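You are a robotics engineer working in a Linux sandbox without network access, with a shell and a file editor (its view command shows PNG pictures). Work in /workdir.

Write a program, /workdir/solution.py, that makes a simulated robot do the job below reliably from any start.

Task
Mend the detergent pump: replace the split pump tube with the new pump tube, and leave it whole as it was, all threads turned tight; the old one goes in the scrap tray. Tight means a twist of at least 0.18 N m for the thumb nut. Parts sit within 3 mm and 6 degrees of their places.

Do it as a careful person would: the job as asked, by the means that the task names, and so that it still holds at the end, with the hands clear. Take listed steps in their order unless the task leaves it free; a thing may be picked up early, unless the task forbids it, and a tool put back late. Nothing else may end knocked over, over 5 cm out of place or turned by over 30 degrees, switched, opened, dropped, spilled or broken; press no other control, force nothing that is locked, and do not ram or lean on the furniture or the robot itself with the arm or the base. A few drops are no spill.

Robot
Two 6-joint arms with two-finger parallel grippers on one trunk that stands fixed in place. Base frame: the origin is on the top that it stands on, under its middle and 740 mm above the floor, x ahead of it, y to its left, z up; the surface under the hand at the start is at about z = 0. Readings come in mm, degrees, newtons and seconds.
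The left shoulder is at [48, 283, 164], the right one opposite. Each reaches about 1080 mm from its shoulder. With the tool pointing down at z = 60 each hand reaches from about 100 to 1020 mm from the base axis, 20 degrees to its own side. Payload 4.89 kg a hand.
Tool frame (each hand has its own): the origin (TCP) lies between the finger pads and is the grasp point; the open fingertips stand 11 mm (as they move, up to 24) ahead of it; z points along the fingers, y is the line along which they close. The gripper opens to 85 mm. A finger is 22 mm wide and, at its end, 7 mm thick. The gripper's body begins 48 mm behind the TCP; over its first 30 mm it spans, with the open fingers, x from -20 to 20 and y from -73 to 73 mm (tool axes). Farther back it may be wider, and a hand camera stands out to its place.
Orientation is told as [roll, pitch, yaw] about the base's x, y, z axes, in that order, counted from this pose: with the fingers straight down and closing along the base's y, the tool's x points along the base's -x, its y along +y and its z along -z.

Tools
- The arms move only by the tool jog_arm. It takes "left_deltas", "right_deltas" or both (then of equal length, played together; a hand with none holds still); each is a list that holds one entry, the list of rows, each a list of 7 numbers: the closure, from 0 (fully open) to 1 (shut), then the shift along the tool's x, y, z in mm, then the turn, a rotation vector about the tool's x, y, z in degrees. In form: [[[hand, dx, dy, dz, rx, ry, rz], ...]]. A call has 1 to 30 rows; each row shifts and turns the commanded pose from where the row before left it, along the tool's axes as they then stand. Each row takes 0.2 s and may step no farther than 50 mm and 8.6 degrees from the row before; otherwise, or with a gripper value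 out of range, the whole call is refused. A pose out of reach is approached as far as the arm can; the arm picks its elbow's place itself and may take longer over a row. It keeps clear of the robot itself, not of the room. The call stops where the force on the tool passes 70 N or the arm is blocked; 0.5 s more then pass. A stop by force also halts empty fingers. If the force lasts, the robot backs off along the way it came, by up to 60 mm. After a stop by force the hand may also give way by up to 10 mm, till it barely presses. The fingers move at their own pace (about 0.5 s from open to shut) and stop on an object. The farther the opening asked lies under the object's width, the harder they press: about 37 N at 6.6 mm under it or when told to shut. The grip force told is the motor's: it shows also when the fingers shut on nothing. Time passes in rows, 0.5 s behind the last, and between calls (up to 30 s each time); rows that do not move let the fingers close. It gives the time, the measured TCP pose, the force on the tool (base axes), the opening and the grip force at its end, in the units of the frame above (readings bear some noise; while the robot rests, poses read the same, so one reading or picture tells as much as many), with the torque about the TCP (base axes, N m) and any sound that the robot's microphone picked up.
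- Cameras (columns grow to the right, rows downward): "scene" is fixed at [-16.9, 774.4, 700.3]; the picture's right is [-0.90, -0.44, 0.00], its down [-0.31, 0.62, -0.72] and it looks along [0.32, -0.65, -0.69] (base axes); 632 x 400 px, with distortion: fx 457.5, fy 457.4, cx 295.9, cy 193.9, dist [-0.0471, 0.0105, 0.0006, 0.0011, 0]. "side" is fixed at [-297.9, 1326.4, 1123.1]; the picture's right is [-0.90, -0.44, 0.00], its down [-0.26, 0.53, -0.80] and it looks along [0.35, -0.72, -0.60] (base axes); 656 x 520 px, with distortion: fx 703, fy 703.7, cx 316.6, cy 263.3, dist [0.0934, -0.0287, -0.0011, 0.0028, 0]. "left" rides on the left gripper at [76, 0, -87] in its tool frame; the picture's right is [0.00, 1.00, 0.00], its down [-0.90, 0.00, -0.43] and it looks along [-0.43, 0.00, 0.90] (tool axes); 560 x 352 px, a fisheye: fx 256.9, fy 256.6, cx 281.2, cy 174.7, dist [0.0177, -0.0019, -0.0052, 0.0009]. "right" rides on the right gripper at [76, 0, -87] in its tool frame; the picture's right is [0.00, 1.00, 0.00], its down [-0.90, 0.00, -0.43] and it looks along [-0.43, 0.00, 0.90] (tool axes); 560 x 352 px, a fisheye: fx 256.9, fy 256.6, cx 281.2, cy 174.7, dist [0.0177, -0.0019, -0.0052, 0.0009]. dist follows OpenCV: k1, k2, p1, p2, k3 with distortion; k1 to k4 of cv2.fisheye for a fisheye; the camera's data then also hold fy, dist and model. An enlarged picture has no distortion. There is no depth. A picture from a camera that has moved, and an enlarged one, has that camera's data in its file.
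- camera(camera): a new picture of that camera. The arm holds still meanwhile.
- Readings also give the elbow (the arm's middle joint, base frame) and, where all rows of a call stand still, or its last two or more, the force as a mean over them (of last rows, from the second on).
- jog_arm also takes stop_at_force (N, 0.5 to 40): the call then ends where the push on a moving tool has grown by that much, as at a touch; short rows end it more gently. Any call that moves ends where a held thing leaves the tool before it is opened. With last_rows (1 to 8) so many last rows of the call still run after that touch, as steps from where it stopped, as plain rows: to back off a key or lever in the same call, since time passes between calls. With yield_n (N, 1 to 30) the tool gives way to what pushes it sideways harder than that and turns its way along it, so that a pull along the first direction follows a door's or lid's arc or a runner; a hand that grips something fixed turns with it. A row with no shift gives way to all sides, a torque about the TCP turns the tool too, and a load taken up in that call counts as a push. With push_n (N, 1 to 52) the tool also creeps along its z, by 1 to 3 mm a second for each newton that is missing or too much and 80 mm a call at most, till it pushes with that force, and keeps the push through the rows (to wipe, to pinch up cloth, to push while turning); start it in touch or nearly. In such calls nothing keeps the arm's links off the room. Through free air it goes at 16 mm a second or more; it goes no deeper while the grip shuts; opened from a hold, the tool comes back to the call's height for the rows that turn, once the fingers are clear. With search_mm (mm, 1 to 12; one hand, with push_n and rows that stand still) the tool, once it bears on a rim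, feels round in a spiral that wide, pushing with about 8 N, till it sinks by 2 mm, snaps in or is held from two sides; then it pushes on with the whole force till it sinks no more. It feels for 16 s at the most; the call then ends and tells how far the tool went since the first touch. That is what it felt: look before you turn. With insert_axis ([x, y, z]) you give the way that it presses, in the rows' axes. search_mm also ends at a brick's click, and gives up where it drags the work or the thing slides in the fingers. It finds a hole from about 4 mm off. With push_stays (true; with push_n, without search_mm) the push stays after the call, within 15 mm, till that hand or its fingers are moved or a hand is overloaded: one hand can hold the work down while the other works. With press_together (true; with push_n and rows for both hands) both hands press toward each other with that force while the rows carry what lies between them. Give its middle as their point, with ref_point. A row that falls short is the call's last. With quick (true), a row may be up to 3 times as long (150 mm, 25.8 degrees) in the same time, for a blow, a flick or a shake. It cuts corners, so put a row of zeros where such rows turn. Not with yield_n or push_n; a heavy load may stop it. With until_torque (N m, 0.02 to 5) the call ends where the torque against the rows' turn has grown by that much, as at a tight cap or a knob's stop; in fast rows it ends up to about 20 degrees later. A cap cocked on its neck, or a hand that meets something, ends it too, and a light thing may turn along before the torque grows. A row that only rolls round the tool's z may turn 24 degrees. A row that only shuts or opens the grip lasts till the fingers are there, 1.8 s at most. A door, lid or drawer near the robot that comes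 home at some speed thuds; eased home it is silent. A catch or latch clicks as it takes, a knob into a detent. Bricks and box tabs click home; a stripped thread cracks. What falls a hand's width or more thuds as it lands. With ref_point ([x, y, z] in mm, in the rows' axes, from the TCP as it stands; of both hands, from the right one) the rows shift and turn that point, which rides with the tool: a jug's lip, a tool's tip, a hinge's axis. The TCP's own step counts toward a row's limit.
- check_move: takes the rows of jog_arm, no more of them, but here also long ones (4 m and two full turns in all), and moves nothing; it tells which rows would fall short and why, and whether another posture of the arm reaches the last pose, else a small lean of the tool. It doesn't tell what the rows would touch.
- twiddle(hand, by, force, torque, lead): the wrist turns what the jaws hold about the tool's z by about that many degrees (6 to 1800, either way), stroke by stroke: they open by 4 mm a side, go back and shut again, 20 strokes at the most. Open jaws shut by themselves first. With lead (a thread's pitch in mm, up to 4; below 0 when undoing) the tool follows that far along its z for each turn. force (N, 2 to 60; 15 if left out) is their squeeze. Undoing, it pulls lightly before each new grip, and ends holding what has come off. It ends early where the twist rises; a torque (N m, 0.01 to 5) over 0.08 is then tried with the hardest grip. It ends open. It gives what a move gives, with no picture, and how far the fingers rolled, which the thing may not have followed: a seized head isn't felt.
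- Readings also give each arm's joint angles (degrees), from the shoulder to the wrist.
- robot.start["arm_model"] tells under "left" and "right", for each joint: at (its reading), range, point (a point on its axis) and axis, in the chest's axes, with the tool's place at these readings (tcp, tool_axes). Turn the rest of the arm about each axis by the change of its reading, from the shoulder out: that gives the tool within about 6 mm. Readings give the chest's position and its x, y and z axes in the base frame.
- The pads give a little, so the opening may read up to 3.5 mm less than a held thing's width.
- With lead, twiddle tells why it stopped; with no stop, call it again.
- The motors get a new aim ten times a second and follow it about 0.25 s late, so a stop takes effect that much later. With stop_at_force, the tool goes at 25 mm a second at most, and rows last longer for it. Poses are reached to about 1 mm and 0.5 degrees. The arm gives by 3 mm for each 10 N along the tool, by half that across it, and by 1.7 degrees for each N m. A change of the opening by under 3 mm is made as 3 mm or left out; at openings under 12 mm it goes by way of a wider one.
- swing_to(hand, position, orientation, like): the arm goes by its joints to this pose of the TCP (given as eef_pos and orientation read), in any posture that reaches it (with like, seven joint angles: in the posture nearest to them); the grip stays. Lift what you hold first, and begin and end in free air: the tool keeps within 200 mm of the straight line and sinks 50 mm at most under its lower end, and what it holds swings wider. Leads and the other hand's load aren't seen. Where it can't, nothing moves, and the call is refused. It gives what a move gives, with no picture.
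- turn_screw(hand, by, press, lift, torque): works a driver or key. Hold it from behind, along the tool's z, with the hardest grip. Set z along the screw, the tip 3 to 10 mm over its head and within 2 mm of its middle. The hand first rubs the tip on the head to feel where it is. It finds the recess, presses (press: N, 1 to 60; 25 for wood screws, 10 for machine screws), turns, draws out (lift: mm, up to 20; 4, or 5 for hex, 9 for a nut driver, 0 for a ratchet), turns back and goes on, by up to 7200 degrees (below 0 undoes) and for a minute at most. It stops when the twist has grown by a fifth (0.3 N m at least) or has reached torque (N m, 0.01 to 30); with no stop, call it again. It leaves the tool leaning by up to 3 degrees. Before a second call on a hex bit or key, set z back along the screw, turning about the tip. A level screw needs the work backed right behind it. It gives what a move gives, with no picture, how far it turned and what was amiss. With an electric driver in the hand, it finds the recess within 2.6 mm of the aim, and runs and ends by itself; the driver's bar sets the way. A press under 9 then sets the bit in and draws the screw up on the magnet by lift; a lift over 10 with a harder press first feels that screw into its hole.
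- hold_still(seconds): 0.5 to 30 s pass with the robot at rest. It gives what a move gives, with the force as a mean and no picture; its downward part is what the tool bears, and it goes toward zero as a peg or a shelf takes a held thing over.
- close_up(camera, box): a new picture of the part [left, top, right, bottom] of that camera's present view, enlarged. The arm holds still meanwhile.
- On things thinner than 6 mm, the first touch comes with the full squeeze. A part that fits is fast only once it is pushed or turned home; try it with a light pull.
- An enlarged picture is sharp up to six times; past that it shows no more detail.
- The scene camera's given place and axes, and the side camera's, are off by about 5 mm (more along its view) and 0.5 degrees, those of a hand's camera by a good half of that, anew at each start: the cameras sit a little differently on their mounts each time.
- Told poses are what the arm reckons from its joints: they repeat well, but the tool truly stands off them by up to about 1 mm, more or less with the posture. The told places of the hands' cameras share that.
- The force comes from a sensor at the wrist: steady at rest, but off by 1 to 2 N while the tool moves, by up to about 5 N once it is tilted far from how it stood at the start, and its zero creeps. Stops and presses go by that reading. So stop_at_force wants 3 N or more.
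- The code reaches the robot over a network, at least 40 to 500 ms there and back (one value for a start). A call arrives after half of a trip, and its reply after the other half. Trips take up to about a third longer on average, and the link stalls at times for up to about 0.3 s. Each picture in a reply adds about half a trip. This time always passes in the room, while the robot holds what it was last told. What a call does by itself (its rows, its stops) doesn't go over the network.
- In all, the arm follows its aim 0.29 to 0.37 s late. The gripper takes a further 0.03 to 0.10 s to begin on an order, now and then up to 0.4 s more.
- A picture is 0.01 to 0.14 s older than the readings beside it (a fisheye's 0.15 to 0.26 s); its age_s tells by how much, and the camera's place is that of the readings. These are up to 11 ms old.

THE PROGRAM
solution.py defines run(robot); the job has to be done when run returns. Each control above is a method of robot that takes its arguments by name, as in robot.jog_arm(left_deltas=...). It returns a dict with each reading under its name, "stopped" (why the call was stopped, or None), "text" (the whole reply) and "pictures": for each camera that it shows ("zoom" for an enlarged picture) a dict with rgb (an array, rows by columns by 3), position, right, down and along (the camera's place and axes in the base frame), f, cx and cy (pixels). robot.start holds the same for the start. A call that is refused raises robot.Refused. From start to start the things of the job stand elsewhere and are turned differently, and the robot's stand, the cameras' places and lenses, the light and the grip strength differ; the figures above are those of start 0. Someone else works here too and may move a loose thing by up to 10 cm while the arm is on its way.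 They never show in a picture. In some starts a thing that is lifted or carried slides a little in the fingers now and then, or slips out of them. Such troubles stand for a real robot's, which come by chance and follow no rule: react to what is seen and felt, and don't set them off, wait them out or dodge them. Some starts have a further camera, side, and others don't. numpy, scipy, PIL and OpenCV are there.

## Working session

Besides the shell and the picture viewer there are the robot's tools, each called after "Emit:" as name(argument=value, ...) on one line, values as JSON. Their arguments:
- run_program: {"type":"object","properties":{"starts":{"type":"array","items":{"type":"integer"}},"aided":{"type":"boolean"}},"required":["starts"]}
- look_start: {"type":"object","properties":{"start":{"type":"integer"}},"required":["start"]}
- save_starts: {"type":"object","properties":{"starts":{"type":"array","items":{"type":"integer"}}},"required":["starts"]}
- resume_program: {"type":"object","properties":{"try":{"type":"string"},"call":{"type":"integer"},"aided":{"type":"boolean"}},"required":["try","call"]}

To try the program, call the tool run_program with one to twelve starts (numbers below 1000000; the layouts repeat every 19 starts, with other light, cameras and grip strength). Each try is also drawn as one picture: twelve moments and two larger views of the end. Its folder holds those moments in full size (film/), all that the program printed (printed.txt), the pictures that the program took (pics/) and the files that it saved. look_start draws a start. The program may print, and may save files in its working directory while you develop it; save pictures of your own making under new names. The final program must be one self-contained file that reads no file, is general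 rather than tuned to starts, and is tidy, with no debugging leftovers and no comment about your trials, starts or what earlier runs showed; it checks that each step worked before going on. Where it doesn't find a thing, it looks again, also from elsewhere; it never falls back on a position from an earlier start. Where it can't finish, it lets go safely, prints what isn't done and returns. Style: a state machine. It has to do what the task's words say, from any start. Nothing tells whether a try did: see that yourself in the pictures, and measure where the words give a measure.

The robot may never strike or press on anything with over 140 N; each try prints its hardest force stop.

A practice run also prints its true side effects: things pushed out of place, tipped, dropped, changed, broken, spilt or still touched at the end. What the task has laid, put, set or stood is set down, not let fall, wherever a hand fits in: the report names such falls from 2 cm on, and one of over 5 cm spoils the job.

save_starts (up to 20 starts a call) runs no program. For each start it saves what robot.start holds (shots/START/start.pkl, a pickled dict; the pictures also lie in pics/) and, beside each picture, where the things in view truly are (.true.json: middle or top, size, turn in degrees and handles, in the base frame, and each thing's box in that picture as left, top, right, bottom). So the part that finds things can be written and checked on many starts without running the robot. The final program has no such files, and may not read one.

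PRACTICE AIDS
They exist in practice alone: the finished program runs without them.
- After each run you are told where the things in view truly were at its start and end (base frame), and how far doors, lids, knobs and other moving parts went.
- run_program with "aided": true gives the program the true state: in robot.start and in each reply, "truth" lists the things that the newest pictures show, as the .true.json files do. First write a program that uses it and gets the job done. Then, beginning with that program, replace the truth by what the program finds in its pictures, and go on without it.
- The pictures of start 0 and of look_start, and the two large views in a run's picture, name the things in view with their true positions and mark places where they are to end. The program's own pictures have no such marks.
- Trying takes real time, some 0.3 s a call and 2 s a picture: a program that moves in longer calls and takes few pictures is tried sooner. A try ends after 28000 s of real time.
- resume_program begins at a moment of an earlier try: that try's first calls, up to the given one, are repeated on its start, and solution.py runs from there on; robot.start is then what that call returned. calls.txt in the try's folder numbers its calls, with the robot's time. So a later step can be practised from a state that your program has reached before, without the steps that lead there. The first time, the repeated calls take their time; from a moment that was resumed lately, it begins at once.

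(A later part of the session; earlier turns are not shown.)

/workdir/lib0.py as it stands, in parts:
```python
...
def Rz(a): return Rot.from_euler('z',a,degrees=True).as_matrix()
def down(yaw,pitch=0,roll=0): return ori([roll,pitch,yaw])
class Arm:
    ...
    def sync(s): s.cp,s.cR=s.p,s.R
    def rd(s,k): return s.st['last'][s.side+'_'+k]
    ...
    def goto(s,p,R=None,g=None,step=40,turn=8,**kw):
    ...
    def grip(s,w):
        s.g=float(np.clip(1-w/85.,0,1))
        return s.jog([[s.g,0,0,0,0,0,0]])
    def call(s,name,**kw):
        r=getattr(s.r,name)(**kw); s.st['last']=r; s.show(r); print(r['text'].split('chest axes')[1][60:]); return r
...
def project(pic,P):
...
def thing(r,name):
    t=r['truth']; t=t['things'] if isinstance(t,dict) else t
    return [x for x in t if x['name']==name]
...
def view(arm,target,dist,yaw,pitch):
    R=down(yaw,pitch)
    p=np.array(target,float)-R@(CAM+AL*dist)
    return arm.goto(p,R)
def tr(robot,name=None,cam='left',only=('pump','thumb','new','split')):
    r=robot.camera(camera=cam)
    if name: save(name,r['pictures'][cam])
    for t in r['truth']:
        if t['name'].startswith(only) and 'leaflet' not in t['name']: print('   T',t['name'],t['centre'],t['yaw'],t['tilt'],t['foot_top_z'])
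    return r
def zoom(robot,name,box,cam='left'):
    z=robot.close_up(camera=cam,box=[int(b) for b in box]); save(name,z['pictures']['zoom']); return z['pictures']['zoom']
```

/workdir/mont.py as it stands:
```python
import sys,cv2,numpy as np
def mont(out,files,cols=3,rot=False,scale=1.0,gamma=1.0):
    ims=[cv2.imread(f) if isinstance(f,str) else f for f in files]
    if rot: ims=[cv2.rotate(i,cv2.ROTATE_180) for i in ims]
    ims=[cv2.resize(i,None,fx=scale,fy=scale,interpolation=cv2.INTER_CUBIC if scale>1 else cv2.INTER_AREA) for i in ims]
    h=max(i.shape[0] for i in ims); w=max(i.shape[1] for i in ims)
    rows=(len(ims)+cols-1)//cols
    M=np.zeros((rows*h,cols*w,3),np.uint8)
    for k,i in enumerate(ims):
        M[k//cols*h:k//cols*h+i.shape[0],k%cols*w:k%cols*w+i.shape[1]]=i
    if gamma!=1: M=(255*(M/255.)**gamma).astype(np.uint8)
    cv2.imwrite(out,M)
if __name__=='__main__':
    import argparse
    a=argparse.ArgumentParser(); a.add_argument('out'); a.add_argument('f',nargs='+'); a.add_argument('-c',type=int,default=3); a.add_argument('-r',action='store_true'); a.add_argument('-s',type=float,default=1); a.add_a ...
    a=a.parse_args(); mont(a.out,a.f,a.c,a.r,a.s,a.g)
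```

Emit:
resume_program(try="003_start7", call=37, aided=true)

```text
start 7: the program ran to its end; ended at 255 s after 8 calls; force stops 0; side effects: dp nut0 is still touched; picture: runs/004_start7/film.png
truly, at the start (base frame, mm): pump body middle [261.0, 111.0, 53.0], turned -90.0 degrees; new pump tube middle [230.0, 361.0, 24.0], turned -119.0 degrees; pump rotor middle [276.0, 111.0, 73.0], turned -90.0 degrees; pump cover middle [276.0, 111.0, 100.0], turned -90.0 degrees; thumb nut middle [276.0, 163.0, 103.0], turned -90.0 degrees; thumb nut middle [276.0, 59.0, 103.0], turned -90.0 degrees; split pump tube middle [252.0, 111.0, 74.0], turned -90.0 degrees; scrap top [334.0, -213.0, 4.0], turned -116.0 degrees; pump leaflet middle [608.0, 70.0, 133.0], turned -90.0 degrees; scrap tray middle [334.0, -213.0, 15.0], turned -116.0 degrees; spares board middle [332.0, 361.0, 4.0], turned -93.0 degrees
truly, at the end (base frame, mm): pump body middle [259.0, 113.0, 53.0], turned -89.0 degrees; new pump tube middle [230.0, 361.0, 24.0], turned -119.0 degrees; pump rotor middle [274.0, 113.0, 73.0], turned -89.0 degrees; pump cover middle [274.0, 113.0, 100.0], turned -89.0 degrees; thumb nut middle [273.0, 165.0, 144.0], turned 32.0 degrees; thumb nut middle [275.0, 61.0, 103.0], turned -89.0 degrees; split pump tube middle [251.0, 113.0, 74.0], turned -89.0 degrees; scrap top [334.0, -213.0, 4.0], turned -116.0 degrees; spares board middle [332.0, 361.0, 4.0], turned -93.0 degrees; pump leaflet middle [608.0, 70.0, 133.0], turned -90.0 degrees; scrap tray middle [334.0, -213.0, 15.0], turned -116.0 degrees
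t 192.7 left [273.4, 164.2, 125.0] [-0.7, 0.8, 129.7] F [0.0, 0.3, 0.1] M [-0.04, 0.0, 0.02] w 40.6 0.0 J [26.7, -18.4, 0.0, 139.4, 122.0, 90.4, 156.4]   {'fingers rolled': -850.0, 'strokes': 6}
s rolled: -850.0
strokes: 6
   T pump body [260.0, 112.0, 53.0] -89.0 0 [0.0, 105.0]
   T new pump tube [230.0, 361.0, 24.0] -119.0 1 [6.0, 42.0]
   T pump rotor [275.0, 112.0, 73.0] -89.0 0 [58.0, 87.0]
   T pump cover [275.0, 112.0, 100.0] -89.0 0 [89.0, 111.0]
   T thumb nut [274.0, 164.0, 107.0] 41.0 0 [98.0, 116.0]
   T thumb nut [275.0, 60.0, 103.0] -89.0 0 [94.0, 112.0]
   T split pump tube [251.0, 112.0, 74.0] -89.0 1 [56.0, 92.0]
t 250.5 left [272.8, 164.4, 131.4] [-1.0, 0.5, 119.5] F [-0.2, -0.3, -0.2] M [0.02, -0.03, 0.0] w 26.9 31.1 J [26.9, -19.2, 0.0, 138.8, 120.6, 90.5, 146.3] STOP it has come off its thread and is still held {'fingers rolled': -710.0, 'strokes': 5}
s rolled: -710.0
strokes: 5
stopped: it has come off its thread and is still held
   T pump body [259.0, 113.0, 53.0] -89.0 0 [0.0, 105.0]
   T new pump tube [230.0, 361.0, 24.0] -119.0 1 [6.0, 42.0]
   T pump rotor [274.0, 113.0, 73.0] -89.0 0 [58.0, 87.0]
   T pump cover [274.0, 113.0, 100.0] -89.0 0 [89.0, 111.0]
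   T thumb nut [273.0, 165.0, 114.0] 32.0 2 [104.0, 124.0]
   T thumb nut [275.0, 61.0, 103.0] -89.0 0 [94.0, 112.0]
   T split pump tube [251.0, 113.0, 74.0] -89.0 1 [56.0, 92.0]
t 253.9 left [272.7, 164.7, 161.8] [-1.0, 0.5, 119.5] F [0.3, 0.0, -0.3] M [0.01, 0.07, 0.01] w 26.9 11.2 J [26.9, -21.9, 0.0, 135.4, 114.5, 90.5, 146.3]   {}
   T pump body [259.0, 113.0, 53.0] -89.0 0 [0.0, 105.0]
   T new pump tube [230.0, 361.0, 24.0] -119.0 1 [6.0, 42.0]
   T pump rotor [274.0, 113.0, 73.0] -89.0 0 [58.0, 87.0]
   T pump cover [274.0, 113.0, 100.0] -89.0 0 [89.0, 111.0]
   T thumb nut [273.0, 165.0, 144.0] 32.0 2 [135.0, 154.0]
   T thumb nut [275.0, 61.0, 103.0] -89.0 0 [94.0, 112.0]
   T split pump tube [251.0, 113.0, 74.0] -89.0 1 [56.0, 92.0]
```

```bash
cd /workdir; cat runs/004_start7/calls.txt | tail -9; cat > e4.py <<'E'
def zat(robot,name,P,half,cam='left'):
    pic=robot.camera(camera=cam)['pictures'][cam]
    u,v=project(pic,P)[0]
    h=half*257/np.linalg.norm(pic['position']-np.array(P))
    return zoom(robot,name,[max(0,u-h),max(0,v-h),min(560,u+h),min(352,v+h)],cam)
def place(robot,L,xy,z,w,R=None):
    L.goto([*L.cp[:2],190])
    L.goto([*xy,190],R)
    L.goto([*xy,z+8])
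    L.goto([*xy,z-4],step=1.5,stop_at_force=4)
    L.grip(w)
    L.goto([*xy,190])
def run(robot):
    st={'last':robot.hold_still(seconds=0.5)}
    L=Arm(robot,'left',st); Rr=Arm(robot,'right',st)
    place(robot,L,(420,210),26,42,down(0))
    L.goto([300,110,220],down(0))
    r=tr(robot)
    n=[x for x in thing(r,'thumb nut') if x['centre'][2]>50][0]['centre']
    L.goto([n[0],n[1],170])
    L.goto([n[0],n[1],120],step=20)
    for i in range(5):
        r=L.call('twiddle',hand='left',by=-1800,force=15,lead=-1,torque=0.6)
        tr(robot,only=('thumb','pump body'))
        if L.rd('grip_force')>3: break
    L.sync(); L.g=1
    L.goto(L.cp+[0,0,30],step=3,stop_at_force=6)
    place(robot,L,(420,140),26,42,down(0))
    L.goto([300,110,220],down(0))
    r=tr(robot)
    c=thing(r,'pump cover')[0]; n=c['centre']; yaw=c['yaw']+90
    for i,(y,pitch,d) in enumerate([(0,25.5,200),(0,0,200),(90,0,200)]):
        view(L,n,d,yaw+y,pitch); L.call('hold_still',seconds=0.5); zat(robot,f'cov{i}',n,85)
    L.goto([n[0],n[1],170],down(yaw))
    L.goto([n[0],n[1],120],step=20)
    L.grip(0)
    L.goto(L.cp+[0,0,30],step=3,stop_at_force=8)
    tr(robot,'covheld')
    place(robot,L,(420,0),31,42,down(0))
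    L.goto([300,110,220],down(0))
    r=tr(robot)
    c=thing(r,'pump rotor')[0]; n=c['centre']; yaw=c['yaw']+90
    for i,(y,pitch,d) in enumerate([(0,25.5,200),(0,0,200),(90,0,200)]):
        view(L,n,d,yaw+y,pitch); L.call('hold_still',seconds=0.5); zat(robot,f'rot{i}',n,85)
    L.grip(30)
    L.goto([n[0],n[1],170],down(yaw))
    L.goto([n[0],n[1],115],step=20)
    L.goto([n[0],n[1],90],step=1.5,stop_at_force=4)
    L.goto(L.cp+[0,0,1.5]); zr=L.cp[2]
    L.grip(0)
    L.goto(L.cp+[0,0,45],step=3,stop_at_force=8)
    tr(robot,'rotheld')
    place(robot,L,(260,-30),zr-58,32,down(0))
    L.goto([300,110,220],down(0))
    r=tr(robot)
E
cat lib0.py e4.py > solution.py
```

```text
37 126.4 s twiddle
38 127.7 s hold_still
39 192.7 s twiddle
40 193.0 s camera
41 250.5 s twiddle
42 250.8 s camera
43 253.9 s jog_arm
44 254.2 s camera
45 254.7 s close_up
```

Emit:
resume_program(try="004_start7", call=45, aided=true)

```text
start 7: the program ran to its end; ended at 551 s after 79 calls; force stops 0; side effects: none; picture: runs/005_start7/film.png
truly, at the start (base frame, mm): pump body middle [261.0, 111.0, 53.0], turned -90.0 degrees; new pump tube middle [230.0, 361.0, 24.0], turned -119.0 degrees; pump rotor middle [276.0, 111.0, 73.0], turned -90.0 degrees; pump cover middle [276.0, 111.0, 100.0], turned -90.0 degrees; thumb nut middle [276.0, 163.0, 103.0], turned -90.0 degrees; thumb nut middle [276.0, 59.0, 103.0], turned -90.0 degrees; split pump tube middle [252.0, 111.0, 74.0], turned -90.0 degrees; scrap top [334.0, -213.0, 4.0], turned -116.0 degrees; pump leaflet middle [608.0, 70.0, 133.0], turned -90.0 degrees; scrap tray middle [334.0, -213.0, 15.0], turned -116.0 degrees; spares board middle [332.0, 361.0, 4.0], turned -93.0 degrees
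truly, at the end (base frame, mm): pump body middle [259.0, 112.0, 53.0], turned -89.0 degrees; new pump tube middle [230.0, 361.0, 24.0], turned -119.0 degrees; pump rotor middle [274.0, 112.0, 73.0], turned -89.0 degrees; pump cover middle [260.0, -28.0, 11.0], turned -91.0 degrees; thumb nut middle [420.0, 211.0, 9.0], turned -87.0 degrees; thumb nut middle [420.0, 141.0, 9.0], turned -86.0 degrees; split pump tube middle [251.0, 112.0, 74.0], turned -89.0 degrees; scrap top [334.0, -213.0, 4.0], turned -116.0 degrees; spares board middle [332.0, 361.0, 4.0], turned -93.0 degrees; pump leaflet middle [608.0, 70.0, 133.0], turned -90.0 degrees; scrap tray middle [334.0, -213.0, 15.0], turned -116.0 degrees
 the tool changed by as much as was asked; the commanded pose now lies on the row's line, as far along as the tool got {}
t 533.3 left [273.6, 111.2, 118.3] [-0.1, -0.1, 1.1] F [-0.2, -0.4, -0.5] M [0.04, -0.02, 0.02] w 30.1 0.0 J [34.4, -9.8, 0.0, 134.4, 124.7, 89.9, 35.4]   {}
t 534.6 left [274.4, 111.7, 118.4] [-0.2, -0.1, 1.1] F [-0.2, 0.0, -0.2] M [-0.02, -0.02, 0.03] w 19.8 30.7 J [34.2, -9.9, 0.0, 134.4, 124.7, 89.9, 35.2]   {}
t 538.6 left [273.9, 111.9, 163.8] [-0.1, -0.1, 1.1] F [-0.4, -0.3, -1.2] M [0.03, -0.03, 0.02] w 19.8 30.3 J [34.3, -14.0, 0.0, 129.9, 115.9, 89.9, 35.4]   {}
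   T pump body [259.0, 112.0, 53.0] -89.0 0 [0.0, 105.0]
   T new pump tube [230.0, 361.0, 24.0] -119.0 1 [6.0, 42.0]
   T pump rotor [274.0, 112.0, 73.0] -89.0 0 [58.0, 87.0]
   T pump cover [273.0, 112.0, 145.0] -90.0 0 [134.0, 156.0]
   T thumb nut [420.0, 211.0, 9.0] -87.0 0 [0.0, 18.0]
   T thumb nut [420.0, 141.0, 9.0] -86.0 0 [0.0, 18.0]
   T split pump tube [251.0, 112.0, 74.0] -89.0 1 [56.0, 92.0]
t 540.1 left [273.6, 111.8, 190.3] [-0.1, -0.1, 1.1] F [0.0, -0.2, -1.4] M [0.0, 0.02, 0.01] w 19.8 30.6 J [34.3, -15.9, 0.0, 126.9, 111.2, 89.9, 35.3]   {}
t 541.8 left [259.3, -29.9, 189.5] [0.0, 0.0, 0.2] F [-0.3, 0.0, -1.2] M [-0.03, -0.01, 0.01] w 19.8 30.5 J [50.3, 1.9, 0.0, 111.7, 113.7, 90.0, 50.4]   {}
t 543.5 left [260.5, -29.1, 69.5] [-0.1, 0.0, 0.2] F [0.0, -0.2, -0.8] M [0.0, 0.02, 0.02] w 19.8 30.8 J [50.1, 11.9, 0.0, 121.4, 133.4, 89.9, 50.3]   {}
t 546.0 left [260.3, -29.2, 57.3] [-0.1, 0.0, 0.2] F [-0.1, -0.2, -1.0] M [0.02, 0.0, 0.02] w 19.8 30.9 J [50.1, 13.2, 0.0, 122.1, 135.4, 89.9, 50.3]   {}
t 547.3 left [260.3, -29.2, 57.1] [-0.1, 0.0, 0.2] F [-0.3, -0.1, 0.2] M [0.0, 0.0, 0.03] w 31.7 0.0 J [50.1, 13.2, 0.0, 122.1, 135.4, 89.9, 50.3]   {}
t 549.0 left [260.0, -29.0, 189.6] [-0.2, 0.0, 0.2] F [0.0, -0.2, -0.4] M [0.02, 0.01, 0.0] w 31.7 0.1 J [50.1, 1.8, 0.0, 111.9, 113.8, 89.9, 50.3]   {}
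t 550.8 left [299.5, 110.8, 220.1] [-0.4, 0.0, 0.2] F [-0.3, -0.4, -0.5] M [0.05, -0.04, 0.01] w 31.7 0.1 J [32.0, -14.9, 0.0, 121.6, 107.0, 89.6, 32.1]   {}
   T pump body [259.0, 112.0, 53.0] -89.0 0 [0.0, 105.0]
   T new pump tube [230.0, 361.0, 24.0] -119.0 1 [6.0, 42.0]
   T pump rotor [274.0, 112.0, 73.0] -89.0 0 [58.0, 87.0]
   T pump cover [260.0, -28.0, 11.0] -91.0 0 [0.0, 22.0]
   T thumb nut [420.0, 211.0, 9.0] -87.0 0 [0.0, 18.0]
   T thumb nut [420.0, 141.0, 9.0] -86.0 0 [0.0, 18.0]
   T split pump tube [251.0, 112.0, 74.0] -89.0 1 [56.0, 92.0]
```

```bash
cd /workdir; grep -v 'new pump\|split pump' runs/005_start7/printed.txt | sed 's/J \[[^]]*\]//' | cut -c1-260 | head -90; sed -n '60,110p' runs/005_start7/calls.txt | tr '\n' ';'
```

```text
t 257.2 left [272.5, 164.8, 190.4] [-1.0, 0.5, 119.5] F [0.1, 0.0, -0.6] M [-0.01, 0.02, 0.0] w 26.9 28.8    {}
t 261.1 left [420.1, 210.4, 189.8] [-0.1, 0.1, 0.2] F [-0.3, -0.1, -0.2] M [-0.01, -0.04, 0.02] w 26.9 29.3    {}
t 262.8 left [419.2, 210.4, 34.2] [-0.1, 0.1, 0.3] F [-0.3, -0.2, -0.1] M [0.02, -0.03, 0.01] w 26.9 28.9    {}
t 265.0 left [419.8, 210.1, 26.9] [-0.1, 0.0, 0.3] F [0.0, 0.1, 0.4] M [-0.01, -0.01, 0.03] w 26.9 29.2  STOP stopped in row 7 (left hand): the force on the tool changed by as much as was asked; the commanded pose now lies on the row's line, as far along as th
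t 266.3 left [419.8, 210.1, 26.9] [-0.1, 0.0, 0.3] F [-0.3, -0.1, -0.1] M [0.0, -0.04, 0.02] w 41.9 0.1    {}
t 268.2 left [419.6, 210.2, 189.5] [-0.2, 0.0, 0.3] F [-0.1, -0.3, -0.2] M [0.04, 0.01, 0.01] w 41.9 0.1    {}
t 269.9 left [298.9, 110.5, 220.4] [0.0, -0.1, -0.2] F [0.3, 0.0, -0.5] M [0.0, 0.05, 0.01] w 41.9 0.1    {}
   T pump body [259.0, 113.0, 53.0] -89.0 0 [0.0, 105.0]
   T pump rotor [274.0, 113.0, 73.0] -89.0 0 [58.0, 87.0]
   T pump cover [274.0, 113.0, 100.0] -89.0 0 [89.0, 111.0]
   T thumb nut [420.0, 211.0, 9.0] -87.0 0 [0.0, 18.0]
   T thumb nut [275.0, 61.0, 103.0] -89.0 0 [94.0, 112.0]
t 271.6 left [274.4, 61.6, 169.5] [0.1, 0.1, -0.2] F [0.0, 0.3, 0.1] M [-0.06, 0.02, 0.03] w 41.9 0.0    {}
t 273.1 left [274.6, 62.0, 119.4] [0.1, 0.1, -0.2] F [0.1, -0.5, 0.1] M [0.07, 0.03, 0.03] w 41.9 0.0    {}
t 338.2 left [275.1, 60.5, 121.7] [0.0, 0.1, 109.8] F [0.1, -0.2, -0.4] M [0.01, 0.03, 0.02] w 40.6 0.1    {'fingers rolled': -830.0, 'strokes': 6}
s rolled: -830.0
strokes: 6
   T pump body [259.0, 112.0, 53.0] -89.0 0 [0.0, 105.0]
   T thumb nut [420.0, 211.0, 9.0] -87.0 0 [0.0, 18.0]
   T thumb nut [275.0, 61.0, 105.0] 22.0 0 [96.0, 114.0]
t 411.8 left [274.5, 60.2, 124.2] [-0.1, -0.5, 109.5] F [-0.3, 0.0, -0.4] M [-0.01, -0.02, 0.03] w 40.6 0.0    {'fingers rolled': -900.0, 'strokes': 6}
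s rolled: -900.0
strokes: 6
   T pump body [259.0, 112.0, 53.0] -89.0 0 [0.0, 105.0]
   T thumb nut [420.0, 211.0, 9.0] -87.0 0 [0.0, 18.0]
   T thumb nut [275.0, 60.0, 108.0] -157.0 0 [99.0, 117.0]
t 456.3 left [274.3, 60.3, 129.9] [0.6, -0.3, 109.3] F [-0.4, -0.4, -0.3] M [0.03, -0.05, 0.0] w 26.9 31.1  STOP it has come off its thread and is still held {'fingers rolled': -540.0, 'strokes': 4}
s rolled: -540.0
strokes: 4
stopped: it has come off its thread and is still held
   T pump body [259.0, 112.0, 53.0] -89.0 0 [0.0, 105.0]
   T thumb nut [420.0, 211.0, 9.0] -87.0 0 [0.0, 18.0]
   T thumb nut [274.0, 60.0, 114.0] 24.0 1 [105.0, 124.0]
t 459.6 left [274.3, 60.0, 159.5] [0.6, -0.4, 109.3] F [-0.4, 0.1, -0.7] M [-0.02, -0.03, 0.0] w 26.9 30.6    {}
t 460.7 left [274.7, 59.8, 190.0] [0.6, -0.4, 109.3] F [-0.5, 0.0, -0.3] M [-0.02, -0.06, 0.01] w 26.9 30.9    {}
t 464.5 left [420.4, 140.6, 190.1] [0.2, 0.2, 0.4] F [-0.3, -0.1, -0.3] M [-0.02, -0.04, 0.02] w 26.9 30.6    {}
t 466.2 left [420.5, 140.4, 34.3] [0.2, 0.1, 0.0] F [-0.6, -0.4, -0.1] M [0.03, -0.06, 0.02] w 26.9 30.8    {}
t 468.7 left [420.4, 140.4, 24.8] [0.2, 0.1, 0.0] F [-0.5, -0.2, 0.4] M [0.01, -0.05, 0.02] w 26.9 30.7  STOP stopped in row 8 (left hand): the force on the tool changed by as much as was asked; the commanded pose now lies on the row's line, as far along as th
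t 470.1 left [420.4, 140.4, 24.7] [0.2, 0.1, 0.0] F [-0.6, -0.1, -0.1] M [0.0, -0.07, 0.02] w 41.6 0.1    {}
t 472.0 left [419.6, 140.7, 190.1] [0.2, 0.1, 0.0] F [0.2, -0.2, -0.6] M [0.01, 0.05, 0.02] w 41.9 0.1    {}
t 473.7 left [300.2, 110.3, 219.2] [-0.3, -0.2, 0.0] F [-0.4, -0.3, -0.2] M [0.05, -0.04, 0.03] w 41.9 0.0    {}
   T pump body [259.0, 112.0, 53.0] -89.0 0 [0.0, 105.0]
   T pump rotor [274.0, 112.0, 73.0] -89.0 0 [58.0, 87.0]
   T pump cover [274.0, 112.0, 100.0] -89.0 0 [89.0, 111.0]
   T thumb nut [420.0, 211.0, 9.0] -87.0 0 [0.0, 18.0]
   T thumb nut [420.0, 141.0, 9.0] -86.0 0 [0.0, 18.0]
t 475.9 left [305.3, 112.3, 188.2] [-0.1, 25.4, 1.1] F [0.5, 0.6, -0.4] M [-0.08, 0.07, 0.08] w 41.6 0.1    {}
t 477.4 left [305.2, 112.3, 188.4] [-0.1, 25.4, 1.1] F [0.1, 0.6, -0.1] M [-0.07, 0.0, 0.08] w 41.6 0.0    {}

t 480.1 left [264.1, 111.6, 193.4] [-0.2, -0.2, 1.1] F [-0.3, 0.1, 0.2] M [-0.04, -0.03, 0.03] w 41.9 0.0    {}
t 481.4 left [264.2, 111.6, 193.3] [-0.2, -0.1, 1.1] F [-0.3, -0.1, 0.1] M [0.0, -0.03, 0.02] w 41.9 0.0    {}

t 485.7 left [274.2, 101.5, 192.9] [-0.1, 0.0, 91.1] F [-0.3, 0.1, -0.6] M [-0.02, -0.01, 0.02] w 41.9 0.1    {}
t 487.0 left [274.2, 101.5, 193.0] [-0.1, 0.0, 91.0] F [-0.2, -0.1, -0.5] M [0.02, 0.0, 0.01] w 41.9 0.0    {}

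t 491.3 left [274.0, 111.5, 169.6] [-0.2, 0.1, 1.3] F [-0.4, -0.1, 0.1] M [0.02, -0.04, 0.04] w 41.9 0.0    {}
t 492.8 left [274.6, 111.1, 119.6] [-0.1, 0.1, 1.4] F [-0.6, -0.5, 0.2] M [0.05, -0.06, 0.03] w 41.6 0.0    {}
t 494.8 left [274.6, 111.1, 119.8] [-0.1, 0.1, 1.4] F [-0.1, -0.3, 0.5] M [0.06, 0.0, 0.02] w 19.8 31.1    {}
t 497.6 left [274.3, 111.1, 149.7] [-0.2, 0.1, 1.4] F [-0.2, -0.5, -0.2] M [0.03, -0.02, 0.01] w 0.0 25.5  STOP stopped in row 10 (left hand): the held thing left the tool; the commanded pose is now the measured one {}
   T pump body [259.0, 112.0, 53.0] -89.0 0 [0.0, 105.0]
   T pump rotor [274.0, 112.0, 73.0] -89.0 0 [58.0, 87.0]
   T pump cover [274.0, 112.0, 100.0] -90.0 0 [89.0, 111.0]
   T thumb nut [420.0, 211.0, 9.0] -87.0 0 [0.0, 18.0]
   T thumb nut [420.0, 141.0, 9.0] -86.0 0 [0.0, 18.0]
t 499.4 left [274.0, 111.5, 190.3] [-0.2, 0.0, 1.4] F [-0.7, 0.0, -0.5] M [-0.02, -0.08, 0.0] w 0.0 24.6    {}
t 501.3 left [420.5, -0.1, 189.8] [0.3, 0.0, 0.0] F [-0.9, -0.3, -0.3] M [0.01, -0.1, 0.02] w 0.0 25.1    {}
t 503.0 left [420.3, 0.0, 38.4] [0.1, 0.1, 0.1] F [-0.5, -0.4, 0.0] M [0.04, -0.05, 0.03] w 0.0 24.9    {}
t 505.5 left [420.4, -0.1, 27.1] [0.0, 0.0, 0.1] F [-0.2, -0.2, 0.2] M [0.0, -0.03, 0.02] w 0.0 25.4    {}
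t 506.8 left [420.4, -0.1, 27.2] [0.0, 0.0, 0.1] F [-0.1, -0.2, 0.2] M [0.01, 0.0, 0.03] w 41.9 0.0    {}
t 508.7 left [419.8, 0.2, 190.6] [0.0, -0.1, 0.1] F [-0.3, -0.2, -0.7] M [0.0, -0.02, -0.01] w 41.9 0.1    {}
t 510.6 left [300.0, 110.2, 220.2] [-0.2, -0.2, 0.1] F [0.1, 0.1, 0.0] M [-0.01, 0.04, 0.02] w 41.9 0.1    {}
   T pump body [259.0, 112.0, 53.0] -89.0 0 [0.0, 105.0]
   T pump rotor [274.0, 112.0, 73.0] -89.0 0 [58.0, 87.0]
   T pump cover [274.0, 112.0, 100.0] -90.0 0 [89.0, 111.0]
   T thumb nut [420.0, 211.0, 9.0] -87.0 0 [0.0, 18.0]
   T thumb nut [420.0, 141.0, 9.0] -86.0 0 [0.0, 18.0]
t 512.8 left [304.9, 112.0, 162.4] [0.0, 25.4, 0.9] F [0.2, 0.4, -0.2] M [-0.07, 0.03, 0.05] w 41.9 0.1    {}
t 514.2 left [305.1, 112.3, 161.4] [0.0, 25.3, 1.0] F [0.0, 0.7, -0.3] M [-0.11, 0.03, 0.09] w 41.9 0.1    {}

t 516.9 left [263.5, 111.9, 167.0] [-0.1, 0.0, 1.0] F [-0.1, -0.3, -0.2] M [0.04, 0.01, 0.02] w 41.9 0.1    {}
t 518.1 left [263.6, 111.9, 166.7] [-0.1, 0.1, 1.0] F [-0.1, -0.2, -0.4] M [0.03, 0.01, 0.01] w 41.9 0.1    {}

t 522.4 left [274.5, 101.6, 166.2] [0.1, -0.1, 90.9] F [-0.3, -0.2, -0.4] M [-0.02, -0.02, 0.02] w 41.9 0.1    {}
t 523.7 left [274.4, 101.7, 166.2] [0.1, -0.1, 90.8] F [-0.2, -0.1, -0.4] M [-0.03, 0.0, 0.03] w 41.9 0.1    {}

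t 525.8 left [274.4, 101.7, 166.2] [0.1, -0.1, 90.8] F [-0.4, 0.0, -0.1] M [-0.04, -0.03, 0.02] w 30.1 0.1    {}
t 529.2 left [274.1, 112.1, 170.0] [-0.2, -0.1, 0.9] F [-0.2, -0.3, -0.4] M [0.04, -0.03, 0.03] w 30.1 0.1    {}
t 530.7 left [273.6, 111.3, 117.4] [0.0, 0.0, 1.1] F [-1.4, 0.8, 7.2] M [0.12, 0.07, 0.06] w 30.1 0.2    {}
t 532.2 left [273.6, 111.2, 117.5] [-0.1, 0.0, 1.1] F [0.1, -0.5, 1.2] M [0.05, 0.02, 0.03] w 30.1 0.1  STOP stopped in row 3 (left hand): the force on the tool changed by as much as was asked; the commanded pose now lies on the row's line, as far along as the
t 533.3 left [273.6, 111.2, 118.3] [-0.1, -0.1, 1.1] F [-0.2, -0.4, -0.5] M [0.04, -0.02, 0.02] w 30.1 0.0    {}
60 412.1 s camera;61 456.3 s twiddle;62 456.6 s camera;63 459.6 s jog_arm;64 460.7 s jog_arm;65 464.5 s jog_arm;66 466.2 s jog_arm;67 468.7 s jog_arm;68 470.1 s jog_arm;69 472.0 s jog_arm;70 473.7 s jog_arm;71 474.1 s camera;72 475.9 s jog_arm;73 477.4 s hold_still;74 477.7 s camera;75 478.2 s close_up;76 480.1 s jog_arm;77 481.4 s hold_still;78 481.7 s camera;79 482.2 s close_up;80 485.7 s jog_arm;81 487.0 s hold_still;82 487.4 s camera;83 487.9 s close_up;84 491.3 s jog_arm;85 492.8 s jog_arm;86 494.8 s jog_arm;87 497.6 s jog_arm;88 497.9 s camera;89 499.4 s jog_arm;90 501.3 s jog_arm;91 503.0 s jog_arm;92 505.5 s jog_arm;93 506.8 s jog_arm;94 508.7 s jog_arm;95 510.6 s jog_arm;96 510.9 s camera;97 512.8 s jog_arm;98 514.2 s hold_still;99 514.5 s camera;100 515.0 s close_up;101 516.9 s jog_arm;102 518.1 s hold_still;103 518.5 s camera;104 518.9 s close_up;105 522.4 s jog_arm;106 523.7 s hold_still;107 524.0 s camera;108 524.4 s close_up;109 525.8 s jog_arm;110 529.2 s jog_arm;
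```

```bash
cd /workdir && tail -2 runs/005_start7/calls.txt; python3 - <<'E'
s=open('/workdir/e4.py').read()
open('/workdir/lib0.py','a').write(s[:s.index('def run')])
E
cat > e5.py <<'E'
def views(robot,L,name,n,yaw,half,lst):
    for i,(y,pitch,d) in enumerate(lst):
        view(L,n,d,yaw+y,pitch); L.call('hold_still',seconds=0.5); zat(robot,f'{name}{i}',n,half)
def run(robot):
    st={'last':robot.hold_still(seconds=0.5)}
    L=Arm(robot,'left',st); Rr=Arm(robot,'right',st)
    r=tr(robot)
    c=thing(r,'pump rotor')[0]; n=c['centre']; yaw=c['yaw']+90
    L.grip(85)
    b=[n[0]-15,n[1],75]
    views(robot,L,'rot',b,yaw,85,[(0,25.5,200),(0,0,200)])
    L.goto([n[0],n[1],170],down(yaw),g=1-30/85)
    L.goto([n[0],n[1],115],step=20)
    L.goto([n[0],n[1],90],step=1.5,stop_at_force=4)
    L.goto(L.cp+[0,0,1.5]); zr=L.cp[2]
    L.grip(0)
    L.goto(L.cp+[0,0,45],step=3,stop_at_force=8)
    tr(robot,'rotheld')
    if L.rd('grip_width')<5: return
    zoom(robot,'rotheldz',[190,100,370,280])
    place(robot,L,(400,20),zr-58,32,down(0))
    L.goto([300,110,220],down(0),g=0)
    r=tr(robot)
    views(robot,L,'tube',b,yaw,85,[(0,25.5,200),(0,0,200),(90,0,200)])
    t=np.array(n)+Rz(yaw)@[-57,0,0]
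    L.goto([t[0],t[1],170],down(yaw+90),g=1-28/85)
    L.goto([t[0],t[1],125],step=20)
    L.goto([t[0],t[1],100],step=2,stop_at_force=4)
    L.grip(0)
    tr(robot,'tubeheld0')
    L.goto(L.cp+[0,0,45],step=3,stop_at_force=10)
    tr(robot,'tubeheld')
    if L.rd('grip_width')<5: return
    place(robot,L,(300,-213),100-52,32,down(90))
    L.goto([300,110,220],down(90),g=0)
    r=tr(robot)
    views(robot,L,'body',b,yaw,85,[(90,0,200),(0,0,200),(0,25.5,200),(0,-20,200),(180,0,200)])
    L.goto([300,110,220],down(90),g=0)
    L.goto([380,20,220],down(0),g=0)
    views(robot,L,'rott',[400,20,15],0,50,[(0,25.5,200),(90,0,200),(90,-30,200)])
E
cat lib0.py e5.py > solution.py
```

```text
123 550.8 s jog_arm
124 551.1 s camera
```

Emit:
resume_program(try="005_start7", call=124, aided=true)

```text
start 7: the program ran to its end; ended at 670 s after 88 calls; force stops 1, the hardest at 73 N; side effects: dp case is still touched; picture: runs/006_start7/film.png
truly, at the start (base frame, mm): pump body middle [261.0, 111.0, 53.0], turned -90.0 degrees; new pump tube middle [230.0, 361.0, 24.0], turned -119.0 degrees; pump rotor middle [276.0, 111.0, 73.0], turned -90.0 degrees; pump cover middle [276.0, 111.0, 100.0], turned -90.0 degrees; thumb nut middle [276.0, 163.0, 103.0], turned -90.0 degrees; thumb nut middle [276.0, 59.0, 103.0], turned -90.0 degrees; split pump tube middle [252.0, 111.0, 74.0], turned -90.0 degrees; scrap top [334.0, -213.0, 4.0], turned -116.0 degrees; pump leaflet middle [608.0, 70.0, 133.0], turned -90.0 degrees; scrap tray middle [334.0, -213.0, 15.0], turned -116.0 degrees; spares board middle [332.0, 361.0, 4.0], turned -93.0 degrees
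truly, at the end (base frame, mm): pump body middle [263.0, 104.0, 53.0], turned -83.0 degrees; new pump tube middle [230.0, 361.0, 24.0], turned -119.0 degrees; pump rotor middle [399.0, 21.0, 15.0], turned -90.0 degrees; pump cover middle [262.0, -33.0, 11.0], turned -91.0 degrees; thumb nut middle [420.0, 211.0, 9.0], turned -87.0 degrees; thumb nut middle [402.0, 126.0, 9.0], turned -33.0 degrees; split pump tube middle [332.0, -212.0, 20.0], turned -90.0 degrees; scrap top [334.0, -213.0, 4.0], turned -116.0 degrees; spares board middle [332.0, 361.0, 4.0], turned -93.0 degrees; pump leaflet middle [608.0, 70.0, 133.0], turned -90.0 degrees; scrap tray middle [334.0, -213.0, 15.0], turned -116.0 degrees
 [-0.3, -0.3, -0.4] M [0.02, -0.03, 0.01] w 85.1 0.0 J [34.8, -14.7, 0.0, 129.6, 115.1, 90.2, -144.3]   {}

t 657.9 left [280.3, 110.7, 185.2] [-0.3, 0.1, 150.4] F [-0.4, 0.1, 0.0] M [-0.05, -0.04, 0.01] w 85.1 0.1 J [34.1, -14.7, 0.0, 126.9, 112.3, 90.3, -175.5]   {'left hand out of reach, approached as far as the arm can': 'row 5 (row 5: joint 6 at its end (1 is at the shoulder); short by 5.0 mm and 8.0 degrees)'}
t 659.0 left [279.5, 109.3, 185.4] [-0.3, 0.1, 150.5] F [-0.1, -0.1, -0.3] M [-0.01, 0.01, 0.02] w 85.1 0.1 J [34.4, -14.6, 0.0, 126.8, 112.3, 90.3, -175.2]   {'left hand out of reach, approached as far as the arm can': 'row 1 (row 1: joint 6 at its end (1 is at the shoulder); short by 10.0 mm and 7.0 degrees)'}
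t 660.7 left [254.2, 130.6, 111.7] [-4.4, 22.9, 148.5] F [-0.8, -1.3, -0.1] M [0.12, -0.06, 0.06] w 85.1 0.8 J [38.8, -18.3, 0.0, 152.1, 156.0, 97.2, -173.2] STOP stopped in row 4 (left hand): the force on the tool passed its limit at 73 N (the readings are from after the stop); the commanded pose is now the measured one {'left hand out of reach, approached as far as the arm can': "row 4 (row 4: the arm would meet the robot's body; short by 4.0 mm and 1.0 degrees)", 'stops so far': '1, the hardest at 73 N'}
t 662.0 left [253.5, 130.6, 112.4] [-3.4, 22.9, 149.0] F [-1.0, -1.0, 0.0] M [0.11, -0.09, 0.06] w 85.1 0.1 J [38.1, -18.9, 0.0, 152.3, 155.7, 96.2, -173.4]   {'stops so far': '1, the hardest at 73 N'}
so far: 1, the hardest at 73 N
t 664.0 left [258.2, 125.9, 112.3] [-3.4, 22.1, 147.3] F [-0.7, -0.5, 0.0] M [0.04, -0.05, 0.05] w 85.1 0.0 J [37.6, -17.9, 0.0, 151.3, 155.2, 95.2, -175.5]   {'left hand out of reach, approached as far as the arm can': 'row 1 (row 1: joint 6 at its end (1 is at the shoulder); short by 18.0 mm and 6.0 degrees)', 'stops so far': '1, the hardest at 73 N'}
t 665.3 left [258.2, 125.9, 112.4] [-3.4, 22.1, 147.3] F [-1.4, -0.7, 0.0] M [0.05, -0.15, 0.08] w 85.1 0.0 J [37.6, -17.9, 0.0, 151.3, 155.3, 95.2, -175.5]   {'stops so far': '1, the hardest at 73 N'}
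so far: 1, the hardest at 73 N
t 668.1 left [297.4, 101.4, 113.4] [-3.4, -8.3, 148.7] F [-5.8, 5.1, 2.7] M [-0.17, 0.1, -0.3] w 85.1 0.0 J [35.4, -1.1, 0.0, 125.5, 115.9, 92.8, -175.9]   {'stops so far': '1, the hardest at 73 N'}
t 669.4 left [297.4, 101.0, 113.2] [-3.3, -8.3, 148.8] F [-6.4, 4.9, 3.9] M [-0.29, 0.12, -0.31] w 85.8 0.1 J [35.4, -1.0, 0.0, 125.5, 115.9, 92.7, -175.9]   {'stops so far': '1, the hardest at 73 N'}
so far: 1, the hardest at 73 N
```

```bash
cd /workdir; grep -v 'new pump' runs/006_start7/printed.txt | sed 's/J \[[^]]*\]//' | cut -c1-200 | grep -v '^$' | head -100; R=runs/006_start7;  python3 mont.py v/a.png $R/rot0.png $R/rot1.png $R/rotheldz.png $R/tube?.png -c 3 -s 1.15 -g 0.7; python3 mont.py v/b.png $R/body[0-3].png runs/005_start7/cov[01].png -c 3 -s 1.15 -g 0.7;  python3 mont.py v/c.png $R/rotheld.png $R/tubeheld0.png $R/tubeheld.png runs/004_start7/n3.png  runs/004_start7/n1.png runs/004_start7/z3.png -c 3 -s 1.15 -g 0.7
```

```text
   T pump body [259.0, 112.0, 53.0] -89.0 0 [0.0, 105.0]
   T pump rotor [274.0, 112.0, 73.0] -89.0 0 [58.0, 87.0]
   T pump cover [262.0, -31.0, 11.0] -91.0 0 [0.0, 22.0]
   T thumb nut [420.0, 211.0, 9.0] -87.0 0 [0.0, 18.0]
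   T thumb nut [402.0, 126.0, 9.0] -33.0 0 [0.0, 18.0]
   T split pump tube [251.0, 112.0, 74.0] -89.0 1 [56.0, 92.0]
t 555.6 left [299.1, 108.3, 220.1] [0.1, 0.1, 0.5] F [-0.4, -0.3, -0.5] M [0.01, -0.04, 0.02] w 85.1 0.0    {}
t 557.3 left [290.5, 112.6, 163.6] [0.1, 25.6, 1.4] F [0.2, 0.6, 0.2] M [-0.1, 0.01, 0.07] w 85.1 0.1    {}
t 558.6 left [290.6, 112.6, 163.8] [0.1, 25.5, 1.3] F [0.3, 0.4, -0.3] M [-0.06, 0.05, 0.05] w 85.1 0.0    {}
t 561.2 left [249.9, 112.3, 168.6] [-0.2, -0.2, 1.4] F [0.2, 0.0, -0.2] M [0.0, 0.04, 0.01] w 85.1 0.1    {}
t 562.5 left [249.7, 112.2, 168.4] [-0.1, -0.1, 1.4] F [0.1, -0.2, -0.3] M [0.02, 0.04, 0.01] w 85.1 0.1    {}
t 565.3 left [274.5, 112.7, 169.5] [-0.1, -0.1, 1.3] F [-0.5, -0.3, -0.1] M [0.0, -0.06, 0.01] w 30.4 0.1    {}
t 566.9 left [274.9, 112.5, 114.7] [-0.1, -0.1, 1.3] F [0.0, -0.4, -0.3] M [0.04, 0.03, 0.02] w 30.4 0.1    {}
t 570.5 left [274.9, 112.4, 98.1] [-0.1, -0.1, 1.3] F [0.2, -0.3, 0.6] M [0.05, 0.04, 0.03] w 30.4 0.2  STOP stopped in row 14 (left hand): the force on the tool changed by as much as was asked; the c
t 571.6 left [274.9, 112.4, 99.0] [-0.1, -0.2, 1.3] F [-0.5, -0.1, 0.2] M [-0.01, -0.05, 0.04] w 30.4 0.0    {}
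t 572.9 left [274.9, 112.3, 99.1] [-0.2, -0.2, 1.3] F [0.1, -1.0, 0.0] M [-0.01, 0.01, 0.02] w 17.9 30.8    {}
t 576.8 left [274.6, 112.5, 144.6] [-0.1, -0.2, 1.3] F [0.0, -0.2, -0.5] M [0.02, 0.04, 0.0] w 17.9 31.2    {}
   T pump body [259.0, 112.0, 53.0] -89.0 0 [0.0, 105.0]
   T pump rotor [274.0, 113.0, 118.0] -89.0 0 [104.0, 133.0]
   T pump cover [262.0, -31.0, 11.0] -91.0 0 [0.0, 22.0]
   T thumb nut [420.0, 211.0, 9.0] -87.0 0 [0.0, 18.0]
   T thumb nut [402.0, 126.0, 9.0] -33.0 0 [0.0, 18.0]
   T split pump tube [251.0, 112.0, 74.0] -89.0 1 [56.0, 92.0]
t 578.9 left [274.3, 112.3, 190.4] [0.0, -0.1, 1.3] F [-0.6, 0.2, -0.4] M [-0.03, -0.06, 0.02] w 17.9 30.9    {}
t 580.7 left [399.8, 19.5, 190.2] [0.1, 0.0, 0.2] F [-0.4, -0.1, -0.1] M [-0.02, -0.05, 0.02] w 17.9 30.6    {}
t 582.4 left [399.2, 20.5, 49.1] [0.1, -0.1, 0.2] F [-0.4, -0.2, -0.1] M [0.01, -0.04, 0.02] w 17.9 31.1    {}
t 585.0 left [399.9, 20.2, 41.0] [0.1, -0.1, 0.2] F [0.2, -0.1, 0.2] M [-0.02, 0.05, 0.03] w 17.9 30.9  STOP stopped in row 8 (left hand): the force on the tool changed by as much as was asked; the co
t 586.3 left [399.9, 20.2, 41.0] [0.1, -0.1, 0.2] F [0.2, -0.2, 0.0] M [0.01, 0.04, 0.04] w 31.7 0.0    {}
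t 588.1 left [399.2, 19.9, 190.6] [0.0, -0.1, 0.2] F [-0.4, -0.4, -0.3] M [0.02, -0.05, 0.01] w 31.7 0.1    {}
t 589.9 left [300.6, 110.4, 220.0] [0.0, -0.1, -0.2] F [-0.1, -0.4, 0.1] M [0.06, 0.0, 0.01] w 85.1 0.0    {}
   T pump body [259.0, 112.0, 53.0] -89.0 0 [0.0, 105.0]
   T pump rotor [399.0, 21.0, 15.0] -90.0 0 [0.0, 29.0]
   T pump cover [262.0, -31.0, 11.0] -91.0 0 [0.0, 22.0]
   T thumb nut [420.0, 211.0, 9.0] -87.0 0 [0.0, 18.0]
   T thumb nut [402.0, 126.0, 9.0] -33.0 0 [0.0, 18.0]
   T split pump tube [251.0, 112.0, 74.0] -89.0 1 [56.0, 92.0]
t 592.1 left [290.1, 113.2, 164.3] [-0.1, 25.7, 0.6] F [0.3, 0.5, -0.1] M [-0.08, 0.04, 0.05] w 85.1 0.0    {}
t 593.4 left [290.2, 113.3, 164.4] [-0.1, 25.7, 0.6] F [0.3, 0.4, 0.1] M [-0.06, 0.03, 0.04] w 85.1 0.0    {}
t 596.1 left [248.9, 112.3, 168.4] [0.1, 0.2, 0.6] F [-0.2, -0.1, -0.3] M [0.02, -0.01, 0.01] w 85.1 0.1    {}
t 597.3 left [249.1, 112.3, 168.4] [0.1, 0.3, 0.6] F [-0.4, 0.0, 0.0] M [0.0, -0.03, 0.02] w 85.1 0.1    {}
t 601.5 left [260.1, 102.2, 168.0] [0.4, -0.1, 91.0] F [-0.1, -0.4, -0.2] M [0.03, 0.01, 0.02] w 85.1 0.1    {}
t 602.9 left [260.0, 102.2, 168.0] [0.3, -0.1, 90.9] F [-0.3, -0.2, -0.1] M [-0.01, -0.03, 0.01] w 85.1 0.1    {}
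t 605.2 left [217.4, 111.9, 170.3] [0.1, 0.0, 90.9] F [0.2, -0.3, -0.2] M [0.03, 0.05, 0.02] w 28.5 0.0    {}
t 606.6 left [217.6, 111.5, 125.6] [0.1, 0.0, 90.9] F [0.2, -0.3, 0.2] M [0.01, 0.06, 0.03] w 28.5 0.0    {}
t 610.1 left [217.2, 111.4, 100.6] [0.1, 0.0, 90.9] F [-0.1, -0.1, 0.2] M [0.0, 0.01, 0.03] w 28.5 0.1    {}
t 611.6 left [217.4, 111.4, 100.8] [0.0, 0.0, 90.9] F [1.4, -0.3, 0.2] M [0.0, 0.01, 0.01] w 12.2 30.9    {}
   T pump body [259.0, 112.0, 53.0] -89.0 0 [0.0, 105.0]
   T pump rotor [399.0, 21.0, 15.0] -90.0 0 [0.0, 29.0]
   T pump cover [262.0, -31.0, 11.0] -91.0 0 [0.0, 22.0]
   T thumb nut [420.0, 211.0, 9.0] -87.0 0 [0.0, 18.0]
   T thumb nut [402.0, 126.0, 9.0] -33.0 0 [0.0, 18.0]
   T split pump tube [250.0, 112.0, 75.0] -89.0 0 [57.0, 92.0]
t 615.9 left [216.9, 111.5, 145.4] [0.1, 0.0, 90.9] F [-0.1, 0.1, -0.6] M [-0.04, 0.01, 0.02] w 12.2 30.6    {}
   T pump body [259.0, 112.0, 53.0] -89.0 0 [0.0, 105.0]
   T pump rotor [399.0, 21.0, 15.0] -90.0 0 [0.0, 29.0]
   T pump cover [262.0, -31.0, 11.0] -91.0 0 [0.0, 22.0]
   T thumb nut [420.0, 211.0, 9.0] -87.0 0 [0.0, 18.0]
   T thumb nut [402.0, 126.0, 9.0] -33.0 0 [0.0, 18.0]
   T split pump tube [249.0, 112.0, 119.0] -89.0 0 [102.0, 137.0]
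t 617.7 left [217.6, 112.1, 190.5] [0.1, 0.0, 90.9] F [-0.1, -0.6, -0.2] M [0.07, 0.01, 0.0] w 12.2 30.7    {}
t 620.4 left [298.8, -212.5, 189.9] [0.4, -0.1, 90.0] F [0.0, -0.1, -0.4] M [-0.03, 0.02, 0.01] w 12.2 30.8    {}
t 622.1 left [299.4, -212.2, 56.3] [0.3, 0.0, 90.0] F [0.0, -0.3, -0.1] M [0.03, 0.03, 0.03] w 12.2 30.9    {}
t 624.6 left [299.4, -212.2, 46.9] [0.3, 0.0, 90.0] F [-0.3, 0.0, 0.4] M [-0.06, -0.04, 0.04] w 12.2 31.1  STOP stopped in row 8 (left hand): the force on the tool changed by as much as was asked; the
t 626.0 left [299.4, -212.2, 46.8] [0.4, 0.0, 90.0] F [-0.2, 0.1, 0.0] M [-0.05, 0.0, 0.02] w 32.0 0.1    {}
t 627.6 left [299.2, -212.7, 190.0] [0.3, 0.0, 90.0] F [-0.1, -0.2, -0.3] M [-0.01, 0.0, 0.0] w 32.0 0.0    {}
t 630.3 left [300.4, 109.5, 219.6] [0.0, 0.1, 90.0] F [-0.4, -0.3, 0.0] M [0.0, -0.05, 0.0] w 85.1 0.0    {}
   T pump body [259.0, 112.0, 53.0] -89.0 0 [0.0, 105.0]
   T pump rotor [399.0, 21.0, 15.0] -90.0 0 [0.0, 29.0]
   T pump cover [262.0, -31.0, 11.0] -91.0 0 [0.0, 22.0]
   T thumb nut [420.0, 211.0, 9.0] -87.0 0 [0.0, 18.0]
   T thumb nut [402.0, 126.0, 9.0] -33.0 0 [0.0, 18.0]
   T split pump tube [332.0, -212.0, 20.0] -90.0 1 [2.0, 38.0]
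t 632.1 left [259.7, 101.4, 168.0] [-0.1, 0.0, 90.7] F [0.1, -0.3, 0.1] M [0.02, 0.03, 0.01] w 85.1 0.0    {}
t 633.4 left [260.0, 101.4, 168.4] [-0.1, 0.1, 90.7] F [0.1, -0.1, -0.1] M [0.0, 0.02, 0.02] w 85.1 0.1    {}
t 637.7 left [249.7, 111.7, 167.8] [-0.2, 0.0, 0.5] F [0.0, -0.5, 0.0] M [0.05, 0.02, 0.01] w 85.1 0.1    {}
t 639.0 left [249.4, 111.8, 167.9] [-0.1, -0.1, 0.7] F [0.1, -0.3, 0.3] M [0.02, 0.03, 0.01] w 85.1 0.0    {}
t 641.6 left [290.6, 112.2, 164.1] [-0.3, 25.3, 0.5] F [0.4, 0.4, -0.4] M [-0.08, 0.06, 0.03] w 85.1 0.0    {}
t 642.9 left [290.6, 112.2, 164.1] [-0.3, 25.2, 0.5] F [0.4, 1.0, -0.3] M [-0.15, 0.06, 0.06] w 85.1 0.1    {}
t 645.9 left [218.6, 111.7, 159.5] [0.0, -20.0, 0.8] F [-0.3, -0.6, 0.0] M [0.06, 0.01, 0.03] w 85.1 0.0    {}
t 647.3 left [218.6, 111.6, 159.3] [0.1, -19.9, 0.7] F [-0.4, -0.8, 0.1] M [0.09, -0.01, 0.04] w 85.1 0.0    {}
t 653.7 left [270.4, 111.8, 168.4] [-0.1, 0.3, -179.3] F [-0.9, -0.4, 0.0] M [0.03, -0.12, 0.01] w 85.1 0.1    {}
t 655.0 left [270.5, 111.8, 168.4] [0.0, 0.3, -179.1] F [-0.3, -0.3, -0.4] M [0.02, -0.03, 0.01] w 85.1 0.0    {}
t 657.9 left [280.3, 110.7, 185.2] [-0.3, 0.1, 150.4] F [-0.4, 0.1, 0.0] M [-0.05, -0.04, 0.01] w 85.1 0.1    {'left hand out of reach, approached as far as the arm can': 'row 5 (row 5: joint 6 at its
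t 659.0 left [279.5, 109.3, 185.4] [-0.3, 0.1, 150.5] F [-0.1, -0.1, -0.3] M [-0.01, 0.01, 0.02] w 85.1 0.1    {'left hand out of reach, approached as far as the arm can': 'row 1 (row 1: joint 6 at it
t 660.7 left [254.2, 130.6, 111.7] [-4.4, 22.9, 148.5] F [-0.8, -1.3, -0.1] M [0.12, -0.06, 0.06] w 85.1 0.8  STOP stopped in row 4 (left hand): the force on the tool passed its limit at 73 N (the rea
t 662.0 left [253.5, 130.6, 112.4] [-3.4, 22.9, 149.0] F [-1.0, -1.0, 0.0] M [0.11, -0.09, 0.06] w 85.1 0.1    {'stops so far': '1, the hardest at 73 N'}
so far: 1, the hardest at 73 N
t 664.0 left [258.2, 125.9, 112.3] [-3.4, 22.1, 147.3] F [-0.7, -0.5, 0.0] M [0.04, -0.05, 0.05] w 85.1 0.0    {'left hand out of reach, approached as far as the arm can': 'row 1 (row 1: joint 6 at it
t 665.3 left [258.2, 125.9, 112.4] [-3.4, 22.1, 147.3] F [-1.4, -0.7, 0.0] M [0.05, -0.15, 0.08] w 85.1 0.0    {'stops so far': '1, the hardest at 73 N'}
so far: 1, the hardest at 73 N
t 668.1 left [297.4, 101.4, 113.4] [-3.4, -8.3, 148.7] F [-5.8, 5.1, 2.7] M [-0.17, 0.1, -0.3] w 85.1 0.0    {'stops so far': '1, the hardest at 73 N'}
t 669.4 left [297.4, 101.0, 113.2] [-3.3, -8.3, 148.8] F [-6.4, 4.9, 3.9] M [-0.29, 0.12, -0.31] w 85.8 0.1    {'stops so far': '1, the hardest at 73 N'}
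so far: 1, the hardest at 73 N
```

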